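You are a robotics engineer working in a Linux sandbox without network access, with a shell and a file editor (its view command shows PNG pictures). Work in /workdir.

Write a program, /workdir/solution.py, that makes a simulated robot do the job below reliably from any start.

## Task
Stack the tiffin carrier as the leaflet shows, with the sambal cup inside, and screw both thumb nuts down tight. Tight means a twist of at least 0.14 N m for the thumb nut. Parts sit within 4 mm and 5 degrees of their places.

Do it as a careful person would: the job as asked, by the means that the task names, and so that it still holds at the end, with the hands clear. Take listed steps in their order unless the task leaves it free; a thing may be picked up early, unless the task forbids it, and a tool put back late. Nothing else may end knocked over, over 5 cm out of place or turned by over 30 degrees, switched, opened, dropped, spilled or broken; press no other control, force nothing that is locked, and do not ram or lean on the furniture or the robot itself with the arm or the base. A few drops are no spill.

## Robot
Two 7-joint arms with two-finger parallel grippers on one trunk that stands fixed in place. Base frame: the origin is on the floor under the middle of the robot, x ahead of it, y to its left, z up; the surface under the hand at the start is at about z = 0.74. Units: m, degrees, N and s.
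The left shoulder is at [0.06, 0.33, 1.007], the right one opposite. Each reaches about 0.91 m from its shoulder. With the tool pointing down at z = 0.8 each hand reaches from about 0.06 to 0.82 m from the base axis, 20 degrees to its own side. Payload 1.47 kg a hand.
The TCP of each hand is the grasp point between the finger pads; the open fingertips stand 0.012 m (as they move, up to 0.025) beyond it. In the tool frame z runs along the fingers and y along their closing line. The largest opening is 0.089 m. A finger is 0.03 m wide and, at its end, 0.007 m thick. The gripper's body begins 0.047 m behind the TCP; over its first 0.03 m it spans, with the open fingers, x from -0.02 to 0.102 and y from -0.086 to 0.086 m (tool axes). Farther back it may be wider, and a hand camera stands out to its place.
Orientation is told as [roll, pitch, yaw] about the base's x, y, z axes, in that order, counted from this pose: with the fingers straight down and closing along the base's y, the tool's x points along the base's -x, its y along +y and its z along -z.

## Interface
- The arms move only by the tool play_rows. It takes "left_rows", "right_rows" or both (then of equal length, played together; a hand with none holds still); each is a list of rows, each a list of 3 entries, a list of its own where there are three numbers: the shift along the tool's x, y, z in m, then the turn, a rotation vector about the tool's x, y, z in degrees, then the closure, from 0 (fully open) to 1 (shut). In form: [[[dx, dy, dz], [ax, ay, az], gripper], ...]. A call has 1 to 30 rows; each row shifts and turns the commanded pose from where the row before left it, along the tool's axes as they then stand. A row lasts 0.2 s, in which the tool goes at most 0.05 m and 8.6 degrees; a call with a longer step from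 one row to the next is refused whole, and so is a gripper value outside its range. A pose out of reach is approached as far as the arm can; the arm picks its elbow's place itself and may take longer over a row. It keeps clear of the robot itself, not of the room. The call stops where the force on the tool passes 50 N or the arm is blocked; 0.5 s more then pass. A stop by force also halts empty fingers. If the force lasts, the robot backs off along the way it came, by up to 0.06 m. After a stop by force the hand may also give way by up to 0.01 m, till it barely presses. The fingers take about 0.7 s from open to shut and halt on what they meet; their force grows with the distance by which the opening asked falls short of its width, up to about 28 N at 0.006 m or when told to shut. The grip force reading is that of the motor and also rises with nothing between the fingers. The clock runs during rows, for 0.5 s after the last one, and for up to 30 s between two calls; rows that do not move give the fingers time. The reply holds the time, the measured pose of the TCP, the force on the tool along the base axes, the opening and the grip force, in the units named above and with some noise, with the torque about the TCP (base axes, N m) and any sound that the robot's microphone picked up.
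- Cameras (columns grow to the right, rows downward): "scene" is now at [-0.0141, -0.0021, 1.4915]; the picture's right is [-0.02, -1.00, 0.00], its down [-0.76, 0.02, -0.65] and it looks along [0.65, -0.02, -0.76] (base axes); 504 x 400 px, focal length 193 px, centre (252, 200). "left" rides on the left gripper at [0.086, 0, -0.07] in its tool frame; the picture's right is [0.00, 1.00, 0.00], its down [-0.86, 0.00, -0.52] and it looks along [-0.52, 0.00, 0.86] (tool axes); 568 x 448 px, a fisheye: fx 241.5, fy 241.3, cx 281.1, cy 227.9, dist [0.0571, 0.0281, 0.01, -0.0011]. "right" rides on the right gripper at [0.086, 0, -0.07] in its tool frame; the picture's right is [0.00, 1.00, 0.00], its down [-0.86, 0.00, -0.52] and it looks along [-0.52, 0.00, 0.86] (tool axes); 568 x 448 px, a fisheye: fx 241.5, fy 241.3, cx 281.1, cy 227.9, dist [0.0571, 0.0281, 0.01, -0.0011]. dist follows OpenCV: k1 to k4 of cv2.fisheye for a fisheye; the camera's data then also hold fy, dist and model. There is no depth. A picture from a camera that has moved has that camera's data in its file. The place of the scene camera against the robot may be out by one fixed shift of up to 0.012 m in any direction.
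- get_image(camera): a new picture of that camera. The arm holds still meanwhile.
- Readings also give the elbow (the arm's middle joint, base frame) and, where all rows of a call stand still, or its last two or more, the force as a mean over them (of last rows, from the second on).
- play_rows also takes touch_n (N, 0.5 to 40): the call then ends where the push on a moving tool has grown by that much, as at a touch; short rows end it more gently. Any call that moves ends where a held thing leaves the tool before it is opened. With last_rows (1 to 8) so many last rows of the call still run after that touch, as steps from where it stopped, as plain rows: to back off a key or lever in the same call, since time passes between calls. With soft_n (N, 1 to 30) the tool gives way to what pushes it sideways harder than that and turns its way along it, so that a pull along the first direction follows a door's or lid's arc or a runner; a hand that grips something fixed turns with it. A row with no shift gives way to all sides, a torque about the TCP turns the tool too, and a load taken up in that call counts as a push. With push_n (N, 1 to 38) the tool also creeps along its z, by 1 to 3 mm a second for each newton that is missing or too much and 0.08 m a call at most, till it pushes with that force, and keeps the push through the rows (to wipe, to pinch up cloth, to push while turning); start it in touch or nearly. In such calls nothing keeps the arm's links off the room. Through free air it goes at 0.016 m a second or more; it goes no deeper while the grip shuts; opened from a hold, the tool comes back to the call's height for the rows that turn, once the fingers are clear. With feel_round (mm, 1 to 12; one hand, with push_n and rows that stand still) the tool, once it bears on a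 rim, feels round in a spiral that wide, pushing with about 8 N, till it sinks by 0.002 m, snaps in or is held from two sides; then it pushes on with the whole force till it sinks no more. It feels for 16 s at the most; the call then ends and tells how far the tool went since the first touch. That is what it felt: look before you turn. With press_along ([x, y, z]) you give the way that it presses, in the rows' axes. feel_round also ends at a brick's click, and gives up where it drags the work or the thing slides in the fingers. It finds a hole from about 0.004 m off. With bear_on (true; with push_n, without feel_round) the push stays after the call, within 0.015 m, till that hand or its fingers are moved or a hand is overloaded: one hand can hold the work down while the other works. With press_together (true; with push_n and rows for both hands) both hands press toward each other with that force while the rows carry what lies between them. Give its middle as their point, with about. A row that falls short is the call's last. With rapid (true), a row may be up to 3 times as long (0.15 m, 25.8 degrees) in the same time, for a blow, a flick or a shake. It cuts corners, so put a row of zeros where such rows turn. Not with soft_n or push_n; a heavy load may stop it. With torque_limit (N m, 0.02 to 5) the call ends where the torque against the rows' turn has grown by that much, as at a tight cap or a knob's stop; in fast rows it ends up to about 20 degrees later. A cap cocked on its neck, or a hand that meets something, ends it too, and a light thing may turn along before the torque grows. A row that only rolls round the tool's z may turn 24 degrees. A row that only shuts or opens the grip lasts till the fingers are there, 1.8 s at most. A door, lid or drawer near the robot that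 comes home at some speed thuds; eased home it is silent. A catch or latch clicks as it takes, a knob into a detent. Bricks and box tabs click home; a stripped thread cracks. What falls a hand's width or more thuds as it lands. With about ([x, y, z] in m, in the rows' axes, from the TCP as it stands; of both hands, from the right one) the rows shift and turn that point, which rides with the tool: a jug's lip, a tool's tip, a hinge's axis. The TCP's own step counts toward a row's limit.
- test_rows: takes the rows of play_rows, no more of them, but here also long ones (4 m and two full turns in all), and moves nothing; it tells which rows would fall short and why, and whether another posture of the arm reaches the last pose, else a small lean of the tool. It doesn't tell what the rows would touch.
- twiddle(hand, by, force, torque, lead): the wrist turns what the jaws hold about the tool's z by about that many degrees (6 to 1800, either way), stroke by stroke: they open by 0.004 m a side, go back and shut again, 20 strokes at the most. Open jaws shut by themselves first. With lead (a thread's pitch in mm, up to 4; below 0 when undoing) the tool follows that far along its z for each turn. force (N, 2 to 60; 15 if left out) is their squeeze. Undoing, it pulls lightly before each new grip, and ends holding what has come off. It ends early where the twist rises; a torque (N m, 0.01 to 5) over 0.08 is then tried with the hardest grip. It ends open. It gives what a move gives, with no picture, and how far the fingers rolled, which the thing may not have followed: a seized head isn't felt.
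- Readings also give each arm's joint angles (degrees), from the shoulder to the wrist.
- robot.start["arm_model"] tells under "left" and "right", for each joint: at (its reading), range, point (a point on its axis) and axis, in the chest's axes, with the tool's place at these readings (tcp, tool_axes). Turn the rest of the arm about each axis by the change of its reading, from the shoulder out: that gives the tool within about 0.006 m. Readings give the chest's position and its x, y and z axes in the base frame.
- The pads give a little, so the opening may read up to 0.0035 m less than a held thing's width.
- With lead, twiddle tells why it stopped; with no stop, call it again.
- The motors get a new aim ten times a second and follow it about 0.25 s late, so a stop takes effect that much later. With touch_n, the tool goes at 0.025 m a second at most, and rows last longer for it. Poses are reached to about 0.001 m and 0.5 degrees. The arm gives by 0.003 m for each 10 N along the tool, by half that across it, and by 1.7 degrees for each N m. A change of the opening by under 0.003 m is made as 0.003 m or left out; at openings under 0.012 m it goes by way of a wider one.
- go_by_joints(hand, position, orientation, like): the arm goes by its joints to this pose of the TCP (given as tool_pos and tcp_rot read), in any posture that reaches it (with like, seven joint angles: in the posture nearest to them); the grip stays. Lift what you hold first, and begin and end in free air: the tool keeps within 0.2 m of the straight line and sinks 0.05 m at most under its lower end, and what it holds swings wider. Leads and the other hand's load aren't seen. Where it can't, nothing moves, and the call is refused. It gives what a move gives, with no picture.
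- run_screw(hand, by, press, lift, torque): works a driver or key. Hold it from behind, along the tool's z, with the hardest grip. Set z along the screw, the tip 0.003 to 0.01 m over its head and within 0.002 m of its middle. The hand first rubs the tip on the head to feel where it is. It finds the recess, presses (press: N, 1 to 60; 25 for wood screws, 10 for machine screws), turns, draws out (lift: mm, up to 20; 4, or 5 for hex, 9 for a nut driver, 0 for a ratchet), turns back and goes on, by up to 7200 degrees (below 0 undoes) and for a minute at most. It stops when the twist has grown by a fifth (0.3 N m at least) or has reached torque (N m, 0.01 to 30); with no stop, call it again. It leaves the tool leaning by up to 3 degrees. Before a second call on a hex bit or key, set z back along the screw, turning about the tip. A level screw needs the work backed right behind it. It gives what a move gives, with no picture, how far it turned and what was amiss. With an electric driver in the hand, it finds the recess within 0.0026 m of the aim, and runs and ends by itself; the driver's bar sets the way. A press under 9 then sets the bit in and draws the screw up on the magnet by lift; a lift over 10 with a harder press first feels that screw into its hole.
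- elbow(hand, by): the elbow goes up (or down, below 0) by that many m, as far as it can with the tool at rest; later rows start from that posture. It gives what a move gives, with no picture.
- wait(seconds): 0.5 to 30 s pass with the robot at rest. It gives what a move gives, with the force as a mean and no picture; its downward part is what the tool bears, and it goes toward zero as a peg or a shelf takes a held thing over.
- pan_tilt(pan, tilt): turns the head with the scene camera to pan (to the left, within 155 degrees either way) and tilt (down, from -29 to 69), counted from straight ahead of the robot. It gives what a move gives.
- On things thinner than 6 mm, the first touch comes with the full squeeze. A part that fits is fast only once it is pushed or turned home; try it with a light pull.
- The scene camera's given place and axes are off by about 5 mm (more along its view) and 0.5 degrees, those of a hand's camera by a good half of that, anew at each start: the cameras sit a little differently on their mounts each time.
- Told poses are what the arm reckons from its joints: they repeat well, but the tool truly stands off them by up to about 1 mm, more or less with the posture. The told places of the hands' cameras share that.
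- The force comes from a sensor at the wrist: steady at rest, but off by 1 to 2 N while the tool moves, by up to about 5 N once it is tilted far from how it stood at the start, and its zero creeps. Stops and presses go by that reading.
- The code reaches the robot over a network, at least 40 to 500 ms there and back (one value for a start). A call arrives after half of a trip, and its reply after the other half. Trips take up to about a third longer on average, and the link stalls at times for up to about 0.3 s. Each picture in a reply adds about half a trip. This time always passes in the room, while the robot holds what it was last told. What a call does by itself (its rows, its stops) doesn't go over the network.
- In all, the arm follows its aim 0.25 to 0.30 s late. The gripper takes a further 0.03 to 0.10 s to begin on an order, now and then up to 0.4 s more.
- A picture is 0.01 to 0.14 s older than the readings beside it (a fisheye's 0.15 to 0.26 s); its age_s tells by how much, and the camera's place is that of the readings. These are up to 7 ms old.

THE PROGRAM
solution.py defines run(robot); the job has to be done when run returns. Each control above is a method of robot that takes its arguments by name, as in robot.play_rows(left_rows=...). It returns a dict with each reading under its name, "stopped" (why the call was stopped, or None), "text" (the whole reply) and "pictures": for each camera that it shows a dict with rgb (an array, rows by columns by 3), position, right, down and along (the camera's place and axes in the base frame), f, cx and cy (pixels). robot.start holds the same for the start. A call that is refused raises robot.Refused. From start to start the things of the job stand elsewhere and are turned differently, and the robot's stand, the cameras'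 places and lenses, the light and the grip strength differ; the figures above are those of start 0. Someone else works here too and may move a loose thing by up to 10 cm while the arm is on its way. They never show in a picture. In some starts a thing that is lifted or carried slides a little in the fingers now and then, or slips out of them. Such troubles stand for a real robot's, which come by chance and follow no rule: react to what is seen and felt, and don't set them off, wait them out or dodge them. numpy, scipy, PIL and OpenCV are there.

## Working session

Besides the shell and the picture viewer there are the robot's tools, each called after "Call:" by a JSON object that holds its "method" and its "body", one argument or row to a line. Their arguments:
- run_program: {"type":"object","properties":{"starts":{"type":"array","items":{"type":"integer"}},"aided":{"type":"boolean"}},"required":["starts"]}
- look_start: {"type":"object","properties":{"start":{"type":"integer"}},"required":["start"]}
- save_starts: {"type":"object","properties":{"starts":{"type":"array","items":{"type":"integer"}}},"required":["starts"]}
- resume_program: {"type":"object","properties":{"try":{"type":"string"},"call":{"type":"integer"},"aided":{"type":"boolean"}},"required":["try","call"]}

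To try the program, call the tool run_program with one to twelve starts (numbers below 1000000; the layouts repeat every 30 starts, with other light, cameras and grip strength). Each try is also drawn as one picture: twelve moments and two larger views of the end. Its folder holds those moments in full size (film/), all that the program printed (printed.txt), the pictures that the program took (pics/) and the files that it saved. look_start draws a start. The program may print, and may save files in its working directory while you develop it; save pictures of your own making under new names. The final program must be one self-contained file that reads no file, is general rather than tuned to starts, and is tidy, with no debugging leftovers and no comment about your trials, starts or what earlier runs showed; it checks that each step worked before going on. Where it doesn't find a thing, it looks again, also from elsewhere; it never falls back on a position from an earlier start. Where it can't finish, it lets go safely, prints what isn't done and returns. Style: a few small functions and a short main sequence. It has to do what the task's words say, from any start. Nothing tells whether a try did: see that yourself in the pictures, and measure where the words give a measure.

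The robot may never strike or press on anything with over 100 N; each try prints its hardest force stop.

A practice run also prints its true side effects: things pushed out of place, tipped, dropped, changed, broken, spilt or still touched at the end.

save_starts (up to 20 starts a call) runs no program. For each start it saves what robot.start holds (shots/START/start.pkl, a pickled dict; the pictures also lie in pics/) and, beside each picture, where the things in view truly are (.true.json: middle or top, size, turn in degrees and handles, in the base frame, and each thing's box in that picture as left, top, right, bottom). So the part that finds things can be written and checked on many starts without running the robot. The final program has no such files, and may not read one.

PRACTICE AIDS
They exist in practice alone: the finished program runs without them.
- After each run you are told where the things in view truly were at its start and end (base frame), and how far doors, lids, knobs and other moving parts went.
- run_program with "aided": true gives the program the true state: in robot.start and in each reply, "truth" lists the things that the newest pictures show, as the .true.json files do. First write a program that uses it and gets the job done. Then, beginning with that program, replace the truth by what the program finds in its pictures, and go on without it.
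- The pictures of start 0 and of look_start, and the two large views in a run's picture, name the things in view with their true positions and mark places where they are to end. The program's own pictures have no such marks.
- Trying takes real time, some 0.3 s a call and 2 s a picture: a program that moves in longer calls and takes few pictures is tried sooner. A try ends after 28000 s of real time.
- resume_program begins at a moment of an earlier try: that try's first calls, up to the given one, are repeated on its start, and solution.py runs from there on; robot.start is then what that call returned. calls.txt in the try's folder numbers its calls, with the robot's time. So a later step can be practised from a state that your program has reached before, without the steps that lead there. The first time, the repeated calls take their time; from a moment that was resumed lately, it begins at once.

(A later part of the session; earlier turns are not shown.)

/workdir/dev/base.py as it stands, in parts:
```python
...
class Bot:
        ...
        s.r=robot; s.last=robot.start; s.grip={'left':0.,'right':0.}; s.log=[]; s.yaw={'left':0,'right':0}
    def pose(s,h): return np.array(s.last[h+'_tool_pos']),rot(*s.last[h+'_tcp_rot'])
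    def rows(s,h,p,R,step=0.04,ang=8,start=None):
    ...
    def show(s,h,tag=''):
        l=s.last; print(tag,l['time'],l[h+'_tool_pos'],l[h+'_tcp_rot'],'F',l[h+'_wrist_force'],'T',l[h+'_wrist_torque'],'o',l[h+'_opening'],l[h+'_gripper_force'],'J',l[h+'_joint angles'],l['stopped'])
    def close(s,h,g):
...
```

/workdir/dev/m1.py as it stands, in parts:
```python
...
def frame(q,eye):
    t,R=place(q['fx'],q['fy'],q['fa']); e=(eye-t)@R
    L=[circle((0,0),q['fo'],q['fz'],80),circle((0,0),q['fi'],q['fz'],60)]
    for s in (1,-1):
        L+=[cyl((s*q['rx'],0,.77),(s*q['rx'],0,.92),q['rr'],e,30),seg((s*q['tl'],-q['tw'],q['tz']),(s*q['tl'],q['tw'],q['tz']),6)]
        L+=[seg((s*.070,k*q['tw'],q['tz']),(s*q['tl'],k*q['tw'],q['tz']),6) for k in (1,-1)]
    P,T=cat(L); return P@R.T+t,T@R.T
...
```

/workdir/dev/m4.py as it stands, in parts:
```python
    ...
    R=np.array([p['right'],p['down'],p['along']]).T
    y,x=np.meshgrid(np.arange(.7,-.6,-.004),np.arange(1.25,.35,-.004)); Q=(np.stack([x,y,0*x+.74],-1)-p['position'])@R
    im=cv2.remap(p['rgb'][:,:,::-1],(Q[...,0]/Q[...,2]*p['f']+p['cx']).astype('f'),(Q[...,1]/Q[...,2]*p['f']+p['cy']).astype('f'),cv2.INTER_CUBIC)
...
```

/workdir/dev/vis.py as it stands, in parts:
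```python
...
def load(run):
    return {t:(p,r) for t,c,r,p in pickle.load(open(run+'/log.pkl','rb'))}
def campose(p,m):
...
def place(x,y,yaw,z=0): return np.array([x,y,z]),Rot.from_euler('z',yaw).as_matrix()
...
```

View /workdir/view/a.png

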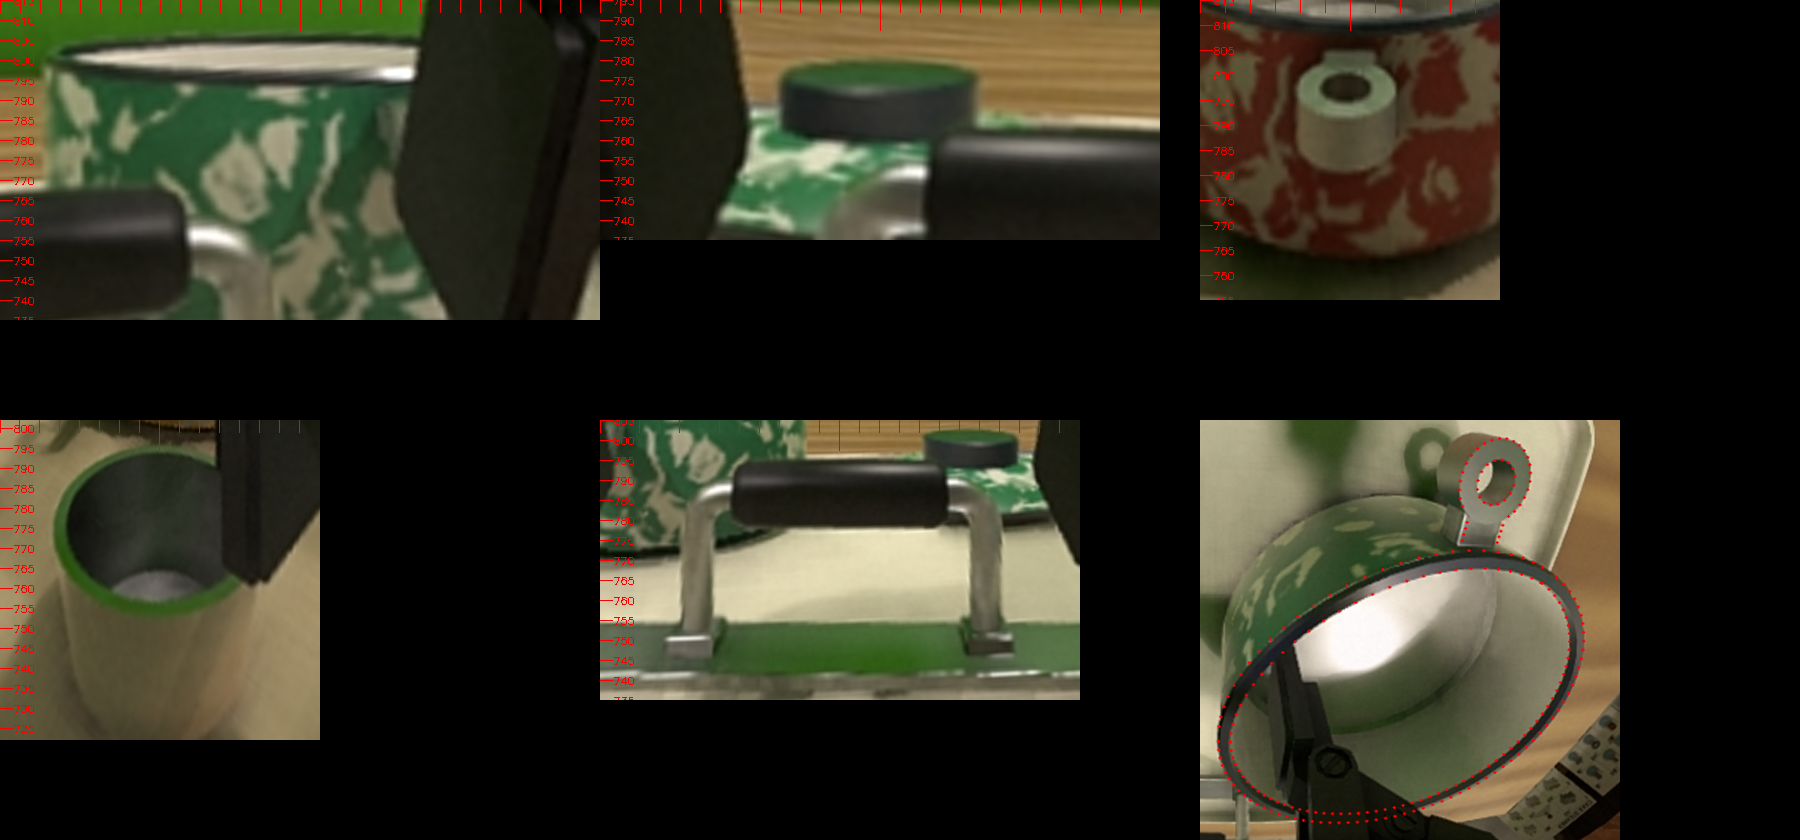

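View /workdir/view/b.png

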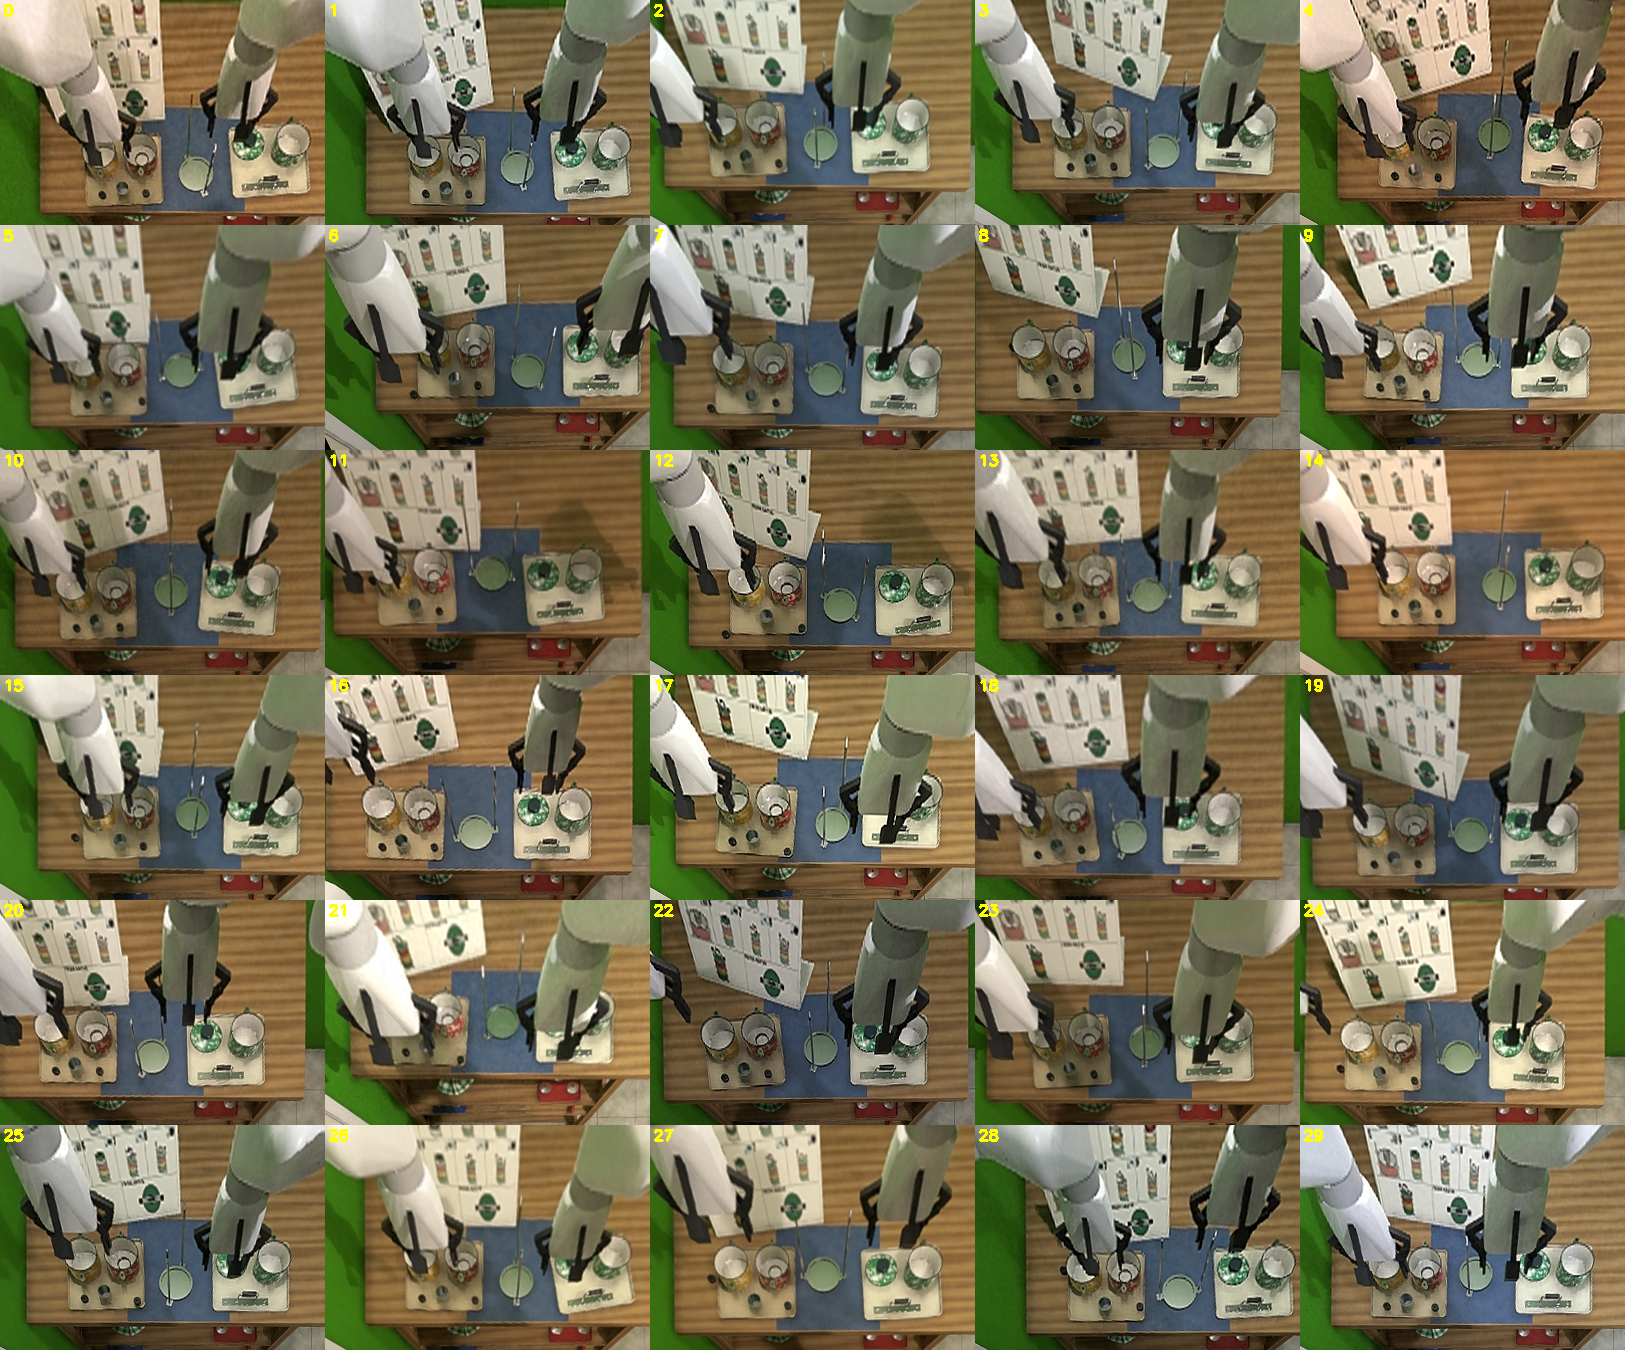

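```bash
cd /workdir; mkdir -p src; cat > src/a_geometry.py <<'E'
"""Stack the tiffin carrier as its leaflet shows and screw both thumb nuts tight.

Each part is found by fitting the edges of its shape to the hand cameras' pictures.
It is measured again in the fingers and then lowered on to its place by touch.
Lengths are in m, angles in degrees, and poses are 4 x 4 matrices in the base frame.
"""
import cv2
import numpy as np
from scipy import fft, ndimage
from scipy.spatial.transform import Rotation

TABLE = 0.740
ROD_X = 0.078
ROD_TOP = 0.2135
FULL_OPENING = 0.0887


# ---------------------------------------------------------------- poses

def shift(x=0.0, y=0.0, z=0.0):
    pose = np.eye(4)
    pose[:3, 3] = x, y, z
    return pose


def spin(x=0.0, y=0.0, z=0.0):
    pose = np.eye(4)
    pose[:3, :3] = Rotation.from_rotvec([x, y, z], degrees=True).as_matrix()
    return pose


def nudge(step):
    """The pose of a shift (three numbers) and a rotation vector (three more)."""
    return shift(*step[:3]) @ spin(*step[3:])


def step_between(a, b):
    """The shift and rotation vector, in a's axes, that lead from a to b."""
    rel = np.linalg.inv(a) @ b
    return np.r_[rel[:3, 3], Rotation.from_matrix(rel[:3, :3]).as_rotvec(degrees=True)]


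def carry(pose, points):
    return points @ pose[:3, :3].T + pose[:3, 3]


def heading(pose):
    return np.degrees(np.arctan2(-pose[0, 1], pose[1, 1]))


def tilt(pose):
    return np.degrees(np.arccos(min(1.0, abs(pose[2, 2]))))


def apart(a, b):
    return np.hypot(*(a[:2, 3] - b[:2, 3]))


def wrap(angle, period=360.0):
    return (angle + period / 2) % period - period / 2


DOWN = spin(y=180)


# ---------------------------------------------------------------- shapes
# An edge is a row of short strokes (n x 2 x 3). A shape gives two lists of edges for an eye
# in its own axes: those with a dark side, which lies to their left, and those of any contrast.

def circle(radius, z, x=0.0):
    count = int(np.clip(2 * np.pi * radius / 0.002, 16, 90))
    angle = np.linspace(0, 2 * np.pi, count, endpoint=False)[:, None] + [-0.01, 0.01]
    return np.stack([x + radius * np.cos(angle), radius * np.sin(angle), z + 0 * angle], -1)


def line(a, b, spacing=0.003):
    a, b = np.array(a), np.array(b)
    count = max(2, round(np.linalg.norm(b - a) / spacing))
    along = (np.arange(count)[:, None] + [0.45, 0.55]) / count
    return a + along[..., None] * (b - a)


def outline(radius, near_z, far_z, eye):
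    """A circle whose side towards the eye lies at another height than the rest."""
    edge = circle(radius, far_z)
    middle = edge.mean(1)[:, :2]
    edge[((eye[:2] - middle) * middle).sum(1) > 0, :, 2] = near_z
    return edge


def flanks(a, b, radius, eye, spacing=0.003):
    """The two silhouettes of a round bar."""
    axis = line(a, b, spacing)
    along = np.subtract(b, a) / np.linalg.norm(np.subtract(b, a))
    out = eye - a - np.dot(eye - a, along) * along
    rise = radius / max(np.linalg.norm(out), 1.01 * radius)
    out = out / (np.linalg.norm(out) + 1e-9)
    side = np.cross(along, out) * np.sqrt(1 - rise ** 2)
    return np.concatenate([axis + radius * (rise * out + side), axis[:, ::-1] + radius * (rise * out - side)])


def frame_edges(eye):
    plain = [circle(0.066, 0.011), circle(0.058, 0.011)]
    for s in (1, -1):
        x = s * ROD_X
        plain += [line((s * 0.09, -0.011, 0.0035), (s * 0.09, 0.011, 0.0035)),
                  flanks((x, 0, 0.02), (x, 0, 0.178), 0.0039, eye, 0.004),
                  flanks((x, 0, 0.194), (x, 0, 0.211), 0.0027, eye, 0.001)]
        plain += [line((s * 0.069, y, 0.0035), (s * 0.089, y, 0.0035)) for y in (0.0115, -0.0115)]
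    return [], plain


def tin_edges(eye):
    dark = [outline(0.0624, 0.0558, 0.058, eye), outline(0.0589, 0.058, 0.0554, eye)[:, ::-1]]
    plain = []
    for s in (1, -1):
        ring = circle(0.0098, 0.0536, s * ROD_X)
        plain += [ring[abs(ring[:, 0, 0]) > 0.0705], circle(0.0051, 0.0536, s * ROD_X)]
        plain += [line((s * 0.064, y, 0.0536), (s * 0.069, y, 0.0536), 0.002) for y in (0.0052, -0.0052)]
    return dark, plain


def cup_edges(eye):
    return [], [circle(0.026, 0.034), circle(0.0229, 0.034)]


def lid_edges(eye):
    return [outline(0.0623, 0.007, 0.0095, eye), outline(0.0249, 0.020, 0.0317, eye)], []


def handle_edges(eye):
    dark = [flanks((-0.025, 0, 0.0426), (0.025, 0, 0.0426), 0.0083, eye)]
    plain = []
    for s in (1, -1):
        plain += [circle(0.004, 0.0043, s * ROD_X),
                  line((s * 0.0908, -0.012, 0.0043), (s * 0.0908, 0.012, 0.0043), 0.002),
                  line((-0.09, s * 0.0128, 0.0043), (0.09, s * 0.0128, 0.0043)),
                  flanks((s * 0.036, 0, 0.012), (s * 0.036, 0, 0.032), 0.0039, eye)]
    return dark, plain


def nut_edges(eye):
    return [outline(0.0138, 0.0, 0.016, eye), circle(0.0031, 0.016),
            flanks((0, 0, 0.002), (0, 0, 0.014), 0.0138, eye, 0.002)], []


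def box(low, high):
    """A convex solid, as planes (normal, offset) that are negative inside."""
    return np.c_[np.r_[np.eye(3), -np.eye(3)], np.r_[np.negative(high), low]]


def drum(radius, low, high, x=0.0):
    angle = np.linspace(0, 2 * np.pi, 24, endpoint=False)
    wall = np.c_[np.cos(angle), np.sin(angle), 0 * angle, -radius - x * np.cos(angle)]
    return np.r_[wall, [[0, 0, 1, -high], [0, 0, -1, low]]]


def fingertips(opening):
    """How far the fingertips stand beyond the TCP."""
    return 0.025 - 0.013 * (opening / FULL_OPENING) ** 2


def gripper_solids(opening):
    tip, half = fingertips(opening), opening / 2
    solids = [box((-0.04, -0.1, -0.15), (0.04, 0.1, -0.040))]
    for mirror in ([1, 1, 1, 1], [1, -1, 1, 1]):
        solids += [box((-0.017, half, tip - 0.045), (0.017, half + 0.015, tip + 0.002)) * mirror,
                   box((-0.019, half - 0.003, -0.06), (0.019, half + 0.028, tip - 0.036)) * mirror,
                   box((-0.019, half - 0.02, -0.06), (0.019, half + 0.06, tip - 0.052)) * mirror]
    return solids


class Shape:
    def __init__(self, edges, solids, radius, height, is_round):
        self.edge_lists, self.solids = edges, solids
        self.radius, self.height, self.is_round = radius, height, is_round

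    def edges(self, eye):
        """All strokes, and for each whether its left side is dark."""
        dark, plain = self.edge_lists(eye)
        strokes = np.concatenate(dark + plain)
        return strokes, np.arange(len(strokes)) < sum(map(len, dark))


FRAME = Shape(frame_edges, [drum(0.065, 0, 0.010)] + [drum(0.002, 0, 0.212, x) for x in (ROD_X, -ROD_X)],
              0.09, ROD_TOP, False)
TIN = Shape(tin_edges, [drum(0.0615, 0, 0.055)] + [drum(0.0105, 0.041, 0.0533, x) for x in (ROD_X, -ROD_X)],
            0.088, 0.058, False)
CUP = Shape(cup_edges, [drum(0.024, 0, 0.033)], 0.026, 0.034, True)
LID = Shape(lid_edges, [drum(0.061, 0, 0.0065), drum(0.05, 0, 0.014), drum(0.024, 0, 0.031)], 0.0625, 0.032, True)
HANDLE = Shape(handle_edges, [box((-0.092, -0.014, 0), (0.092, 0.014, 0.004)),
                              box((-0.04, -0.0058, 0.0368), (0.04, 0.0058, 0.0484))], 0.091, 0.051, False)
NUT = Shape(nut_edges, [drum(0.0132, 0.0005, 0.0155)], 0.014, 0.016, True)


class Thing:
    def __init__(self, name, shape, hue=None):
        self.name, self.shape, self.hue = name, shape, hue
        self.pose = None

    def solids(self):
        return [planes @ np.linalg.inv(self.pose) for planes in self.shape.solids]

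E
cat > src/b_vision.py <<'E'

# ---------------------------------------------------------------- seeing

def sample(image, spots):
    flat = spots.reshape(-1, spots.shape[-2], 2).astype(np.float32)
    return cv2.remap(image, flat, None, cv2.INTER_LINEAR).reshape(spots.shape[:-1] + image.shape[2:])


def grain(image):
    """For each pixel a complex number: twice the angle of its edge's normal, sized 0 to 1 by clearness."""
    across, down = (cv2.Sobel(image, -1, *order) / 8 for order in ((1, 0), (0, 1)))
    doubled = ((across + 1j * down) ** 2).sum(2)
    energy = (across ** 2 + down ** 2).sum(2)
    floor = 4 + 3 * np.percentile(energy[energy > 0], 30) if energy.any() else 1
    return ndimage.gaussian_filter(doubled, 0.8) / (ndimage.gaussian_filter(energy, 0.8) + floor)


class View:
    """A picture of a hand's fisheye camera; mount is the correction of the camera's told place."""

    def __init__(self, picture, mount, blockers):
        self.picture, self.mount, self.blockers = picture, mount, blockers
        self.told = shift(*picture["position"])
        axes = np.array([picture["right"], picture["down"], picture["along"]]).T
        self.told[:3, :3] = Rotation.from_matrix(axes).as_matrix()
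        self.image = cv2.GaussianBlur(picture["rgb"].astype(np.float32), (0, 0), 0.7)
        self.grain = grain(self.image)

    def camera(self):
        return self.told @ nudge(self.mount)

    def project(self, points, camera=None):
        lens = self.picture
        x, y, z = np.moveaxis(carry(np.linalg.inv(self.camera() if camera is None else camera), points), -1, 0)
        radius = np.hypot(x, y) + 1e-12
        angle = np.minimum(np.arctan2(radius, z), 1.6)
        scale = angle * np.polyval([*lens["dist"][::-1], 1], angle ** 2) / radius
        return np.stack([lens["f"] * scale * x + lens["cx"], lens["fy"] * scale * y + lens["cy"]], -1)

    def shows(self, points, solids=()):
        """Which of the points lie in the picture with nothing in front of them."""
        spots, (rows, columns) = self.project(points), self.image.shape[:2]
        off = abs(spots - [columns / 2, rows / 2])
        seen = (off < [columns / 2 - 5, rows / 2 - 5]).all(-1) & (np.hypot(off[..., 0], off[..., 1]) < 0.48 * columns)
        for planes in [*self.blockers, *solids]:
            here, there = points @ planes[:, :3].T + planes[:, 3], planes @ self.camera()[:, 3]
            crossing = here / np.where(here == there, 1e-12, here - there)
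            enters = np.where(here >= there, crossing, 0).max(-1, initial=0)
            leaves = np.where(here < there, crossing, 1).min(-1, initial=1)
            seen &= enters >= leaves
        return seen

    def edges_of(self, shape, pose, solids):
        """The shape's visible strokes, their dark flags, their pixels and their unit normals."""
        strokes, dark = shape.edges((np.linalg.inv(pose) @ self.camera())[:3, 3])
        own = [planes @ np.linalg.inv(pose) for planes in shape.solids]
        seen = self.shows(carry(pose, strokes.mean(1)), own + list(solids))
        ends = self.project(carry(pose, strokes[seen]))
        along = ends[:, 1] - ends[:, 0]
        normals = along[:, ::-1] * [-1, 1] / (np.linalg.norm(along, axis=1)[:, None] + 1e-12)
        return strokes[seen].mean(1), dark[seen], ends.mean(1), normals

    def snap(self, spots, normals, dark, width):
        """How far along its normal each spot's best edge lies, and how much to trust it."""
        steps = np.arange(-width - 1.5, width + 1.6, 0.5)
        beside = np.arange(-1, 2)[:, None, None, None] * (normals[:, ::-1] * [-1, 1])[:, None]
        profile = sample(self.image, spots[:, None] + steps[:, None] * normals[:, None] + beside).mean(0)
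        slope = profile[:, 2:] - profile[:, :-2]
        strength = np.where(dark[:, None], slope.sum(2) / 3 ** 0.5, np.linalg.norm(slope, axis=2))
        before, at, after = strength[:, :-2], strength[:, 1:-1], strength[:, 2:]
        peaks = np.where((at >= before) & (at >= after) & (at > 3), at, 0)
        best = np.arange(len(spots)), np.argmax(np.sqrt(peaks) * np.exp(-(steps[2:-2] / width) ** 2), 1)
        bend = np.minimum(before[best] - 2 * at[best] + after[best], -1e-6)
        offset = steps[2:-2][best[1]] + np.clip((before[best] - after[best]) / bend / 4, -0.25, 0.25)
        return offset, peaks[best] ** 2 / (peaks[best] ** 2 + 80)

    def plan(self, centre, z, cells, cell):
        """The points of a square patch of the level plane z, and the picture's colours there."""
        offsets = (np.arange(cells) - cells // 2) * cell
        points = np.stack(np.broadcast_arrays(centre[0] + offsets, centre[1] + offsets[:, None], z), -1)
        return points, sample(self.image, self.project(points))


def fit(shape, pose, views, spread, widths=(6, 4, 3, 2, 1.5), solids=(), mount_spread=(0,) * 6):
    """The pose that lays the shape's edges on those of the views. spread says how far it may be out,
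    as a step in its own axes. With mount_spread the views' shared mount is corrected too."""
    spread = np.r_[spread, mount_spread].astype(float)
    free, amount = np.flatnonzero(spread), np.zeros(12)
    mount, first_mount = views[0].mount, views[0].mount.copy()
    for width in widths:
        found = []
        for view in views:
            points, dark, spots, normals = view.edges_of(shape, pose @ nudge(amount[:6] * spread[:6]), solids)
            if len(points):
                offset, trust = view.snap(spots, normals, dark, width)
                found.append((view, points, spots + offset[:, None] * normals, normals, trust))
        if not found:
            break

        def misses(values):
            body, camera = pose @ nudge(values[:6]), nudge(first_mount + values[6:])
            return np.concatenate([((view.project(carry(body, points), view.told @ camera) - aims) * normals).sum(1)
                                   for view, points, aims, normals, _ in found])

        miss = misses(amount * spread)
        slopes = np.stack([misses((amount + 1e-3 * np.eye(12)[i]) * spread) - miss for i in free], 1) / 1e-3
        trust, change = np.concatenate([entry[4] for entry in found]), np.zeros(len(free))
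        for _ in range(4):
            weighted = slopes.T * trust / (1 + (3 * (miss + slopes @ change) / width) ** 2) / (width / 1.5) ** 2
            change = -np.linalg.solve(weighted @ slopes + np.eye(len(free)), weighted @ miss + amount[free])
        amount[free] += change
        mount[:] = first_mount + amount[6:] * spread[6:]
    return pose @ nudge(amount[:6] * spread[:6])


def match(shape, pose, views, solids=()):
    """How well the views show the shape at this pose: near 1 for a clear fit, near 0 for none."""
    marks = []
    for view in views:
        _, dark, spots, normals = view.edges_of(shape, pose, solids)
        if len(spots):
            column, row = np.round(spots).astype(int).T
            agree = (view.grain[row, column] * (normals @ [1, -1j]) ** 2).real
            offset, trust = view.snap(spots, normals, dark, 2)
            marks.extend(np.where((abs(offset) < 1.2) & (trust > 0), agree, np.minimum(agree, 0)))
    return sum(marks) / max(len(marks), 40)


def candidates(shape, view, centre, reach, z, count=5, cell=0.0015):
    """The upright poses at height z, within reach of centre, where the shape's level edges fit best."""
    strokes, _ = shape.edges(np.array([0, 1e-6, 100.0]))
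    strokes = strokes[abs(strokes[:, 0, 2] - strokes[:, 1, 2]) < 1e-9]
    heights = np.round(strokes[:, 0, 2] / 0.006)
    cells = fft.next_fast_len(int(2 * (reach + shape.radius) / cell))
    layers = []
    for height in np.unique(heights):
        points, colours = view.plan(centre, z + strokes[heights == height, 0, 2].mean(), cells, cell)
        seen = cv2.resize(view.shows(points[::4, ::4]).astype(np.float32), (cells, cells))
        layers.append((strokes[heights == height] @ [1, 1j, 0] / cell, fft.fft2(grain(colours) * seen)))
    yaws = [0] if shape.is_round else np.arange(0, 180, 3)
    scores = []
    for yaw in yaws:
        spectrum = 0
        for ends, layer in layers:
            ends = ends * np.exp(1j * np.radians(yaw))
            middle, along = np.round(ends.mean(1)), ends[:, 1] - ends[:, 0]
            stencil = np.zeros((cells, cells), np.complex64)
            np.add.at(stencil, (middle.imag.astype(int), middle.real.astype(int)), -(along / abs(along)) ** 2)
            spectrum = spectrum + layer * fft.fft2(stencil).conj()
        scores.append(fft.ifft2(spectrum).real)
    best = np.max(scores, 0) * (abs(points[..., :2] - centre[:2]).max(-1) < reach)
    tops = np.argwhere((best == ndimage.maximum_filter(best, 15)) & (best > 0.2 * len(strokes)))
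    tops = sorted(map(tuple, tops), key=lambda top: -best[top])[:count]
    return [shift(*points[top][:2], z) @ spin(z=yaws[np.argmax([s[top] for s in scores])]) for top in tops]


def colours_on(view, pose, strokes, solids=()):
    points = carry(pose, np.concatenate(strokes)[:, 0])
    points = points[view.shows(points, solids)]
    return sample(view.image, view.project(points)[None])[0] if len(points) else np.zeros((0, 3), np.float32)

E
cat > dev/lib.py <<'E'
import glob,pickle,json,time,sys
exec(open('/workdir/src/a_geometry.py').read()); exec(open('/workdir/src/b_vision.py').read())
np.set_printoptions(precision=4,suppress=True,linewidth=200)
def toolpose(r,h):
    T=shift(*r[h+'_tool_pos']); T[:3,:3]=Rotation.from_euler('xyz',r[h+'_tcp_rot'],degrees=True).as_matrix(); return T@DOWN
def mkview(p,r,h,mount=None):
    T=toolpose(r,h); return View(p,np.zeros(6) if mount is None else mount,[s@np.linalg.inv(T) for s in gripper_solids(r[h+'_opening'])])
def loadlog(run,mounts=None):
    mounts=mounts or {'left':np.zeros(6),'right':np.zeros(6)}
    return {t:mkview(p,r,c,mounts[c]) for t,c,r,p in pickle.load(open(run+'/log.pkl','rb')) if c!='scene'}
def draw(v,items,size=500,crop=True,solids=(),text=''):
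    S=[v.edges_of(s,T,solids) for s,T in items]; uv=np.concatenate([s[2] for s in S]+[np.zeros((0,2))]); dk=np.concatenate([s[1] for s in S]+[np.zeros(0,bool)])
    lo,hi=(np.maximum(uv.min(0)-14,0),np.minimum(uv.max(0)+14,[567,447])) if crop and len(uv) else (np.zeros(2),np.array([567,447.]))
    sc=size/max(hi-lo); A=np.array([[-sc,0,sc*hi[0]],[0,-sc,sc*hi[1]]])
    im=cv2.warpAffine(np.ascontiguousarray(v.picture['rgb'][:,:,::-1]),A,(size,size if crop else int(size*448/568)),flags=cv2.INTER_CUBIC)
    for q,d in zip((hi-uv)*sc,dk): cv2.circle(im,(int(q[0]*16),int(q[1]*16)),13,(0,0,255) if d else (255,0,255),-1,cv2.LINE_AA,4)
    cv2.putText(im,text,(3,14),0,.45,(0,255,255),1,cv2.LINE_AA); return im
def grid(ims,n):
    H=max(i.shape[0] for i in ims); W=max(i.shape[1] for i in ims)
    ims=[cv2.copyMakeBorder(i,0,H-i.shape[0],0,W-i.shape[1],0) for i in ims]
    while len(ims)%n: ims.append(ims[0]*0)
    return np.vstack([np.hstack(ims[i:i+n]) for i in range(0,len(ims),n)])
E
cat > dev/t1.py <<'E'
from lib import *
D=loadlog('runs/004_start0'); D6=loadlog('runs/006_start0')
ims=[]
for v in [D['frame0'],D['g0.3'],D['g0.6'],D6['closed']]:
    pts,_=v.plan([0,0],0,3,1); c=v.camera()
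    a,b=np.meshgrid(np.arange(-1.2,1.2,.012),np.arange(-1,1,.012)); t=np.hypot(a,b)+1e-9
    P=carry(c,np.stack([np.sin(t)*a/t,np.sin(t)*b/t,np.cos(t)],-1)); s=v.shows(P); uv=v.project(P)
    im=np.ascontiguousarray(v.picture['rgb'][:,:,::-1])
    for q in uv[~s]:
        if 0<=q[0]<567 and 0<=q[1]<447: im[int(q[1]+.5),int(q[0]+.5)]=(0,0,255)
    ims.append(im[200:])
cv2.imwrite('view/a.png',grid(ims,2))
for names in (['frame0','frame64','frame154','frame244','frame300'],['frame64','frame154','frame244'],['frame0','frame154'],['frame64','frame244'],['frame154','frame244'],['frame64','frame154','frame244','framet154','framet64']):
    vs=[D[k] for k in names]; vs[0].mount[:]=0
    t=time.time(); T=shift(.555,-.073,.74)@spin(z=24)
    T=fit(FRAME,T,vs,[.01,.01,0,0,0,5],(10,8,6,5,4,3,2,1.5,1.5),mount_spread=[.003]*3+[.5]*3)
    print(len(names),T[:3,3]*1000,heading(T).round(2),vs[0].mount*[1e3,1e3,1e3,1,1,1],match(FRAME,T,vs).round(2),round(time.time()-t,2))
v=D['frame154']
for n,s,c in [('frame',FRAME,(.6,0)),('tin',TIN,(.6,.2)),('lid',LID,(.6,-.3)),('handle',HANDLE,(.6,-.3)),('cup',CUP,(.6,.2)),('nut',NUT,(.6,.2))]:
    t=time.time(); C=candidates(s,v,np.array(c),.2,.742); t=time.time()-t
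    print(n,round(t,2))
    for T in C:
        T=fit(s,T,[v],[.005,.005,.002,0,0,0 if s.is_round else 4]); print('   ',T[:3,3],heading(T).round(1),match(s,T,[v]).round(2))
E
python3 dev/t1.py
```

```text
5 [553.0174 -76.324  740.    ] 25.19 [ 1.3517 -2.8921 -0.2519  0.1287  0.695   0.3932] 0.72 0.36
3 [552.9499 -76.3142 740.    ] 25.2 [ 1.3966 -2.6173 -0.1478  0.1748  0.6789  0.3349] 0.74 0.22
2 [553.2735 -76.4371 740.    ] 23.96 [-0.8942 -1.1556  0.3401  0.4378  0.9935  0.6446] 0.55 0.15
2 [552.9373 -76.3336 740.    ] 25.41 [ 1.8105 -2.6338 -0.1679  0.1702  0.6197  0.2955] 0.73 0.14
2 [552.858  -76.3592 740.    ] 25.27 [ 1.6837 -2.9771 -0.2467  0.0925  0.6407  0.3166] 0.71 0.13
5 [553.1524 -76.4267 740.    ] 24.6 [-1.2821 -2.2701 -0.2217  0.2188  1.1847  0.1751] 0.62 0.33
frame 1.33
    [ 0.5522 -0.0759  0.7397] 25.8 0.71
    [0.5993 0.1366 0.7402] 176.3 0.24
    [0.5854 0.1696 0.7418] 24.9 0.16
    [0.4828 0.109  0.7415] 152.9 0.07
    [ 0.4808 -0.171   0.7414] 78.6 0.08
tin 0.45
    [0.6005 0.1356 0.7413] 2.8 0.84
    [0.5959 0.1076 0.7399] 161.1 0.14
    [0.566  0.1066 0.7409] 5.1 0.09
    [0.4012 0.0671 0.7436] 166.9 0.06
    [0.5143 0.2093 0.7416] 96.3 0.22
lid 0.1
    [ 0.6672 -0.2785  0.7465] -0.0 0.78
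    [ 0.6415 -0.4265  0.7418] -0.0 0.09
    [ 0.5177 -0.4587  0.7441] -0.0 0.11
    [ 0.6291 -0.5005  0.743 ] -0.0 0.14
    [ 0.6129 -0.4415  0.7423] -0.0 0.13
handle 0.53
    [ 0.5082 -0.3502  0.7443] 95.4 0.76
    [ 0.5034 -0.3143  0.741 ] 96.1 0.34
    [ 0.7938 -0.359   0.742 ] 90.9 0.26
    [ 0.5133 -0.3994  0.7425] 95.0 0.24
    [ 0.72   -0.298   0.7417] 90.1 0.14
cup 0.04
    [0.6043 0.1256 0.7411] -0.0 0.6
    [0.4772 0.2046 0.7412] -0.0 0.65
    [0.4676 0.2541 0.7426] -0.0 0.27
    [0.4139 0.0946 0.742 ] -0.0 0.39
    [0.4741 0.0986 0.7427] -0.0 0.23
nut 0.04
    [0.4714 0.1194 0.7413] -0.0 0.65
    [0.4643 0.2878 0.7412] -0.0 0.72
    [0.6071 0.1285 0.7419] -0.0 0.13
    [0.511  0.1546 0.7423] -0.0 0.25
    [0.5179 0.2744 0.7414] -0.0 0.07
```

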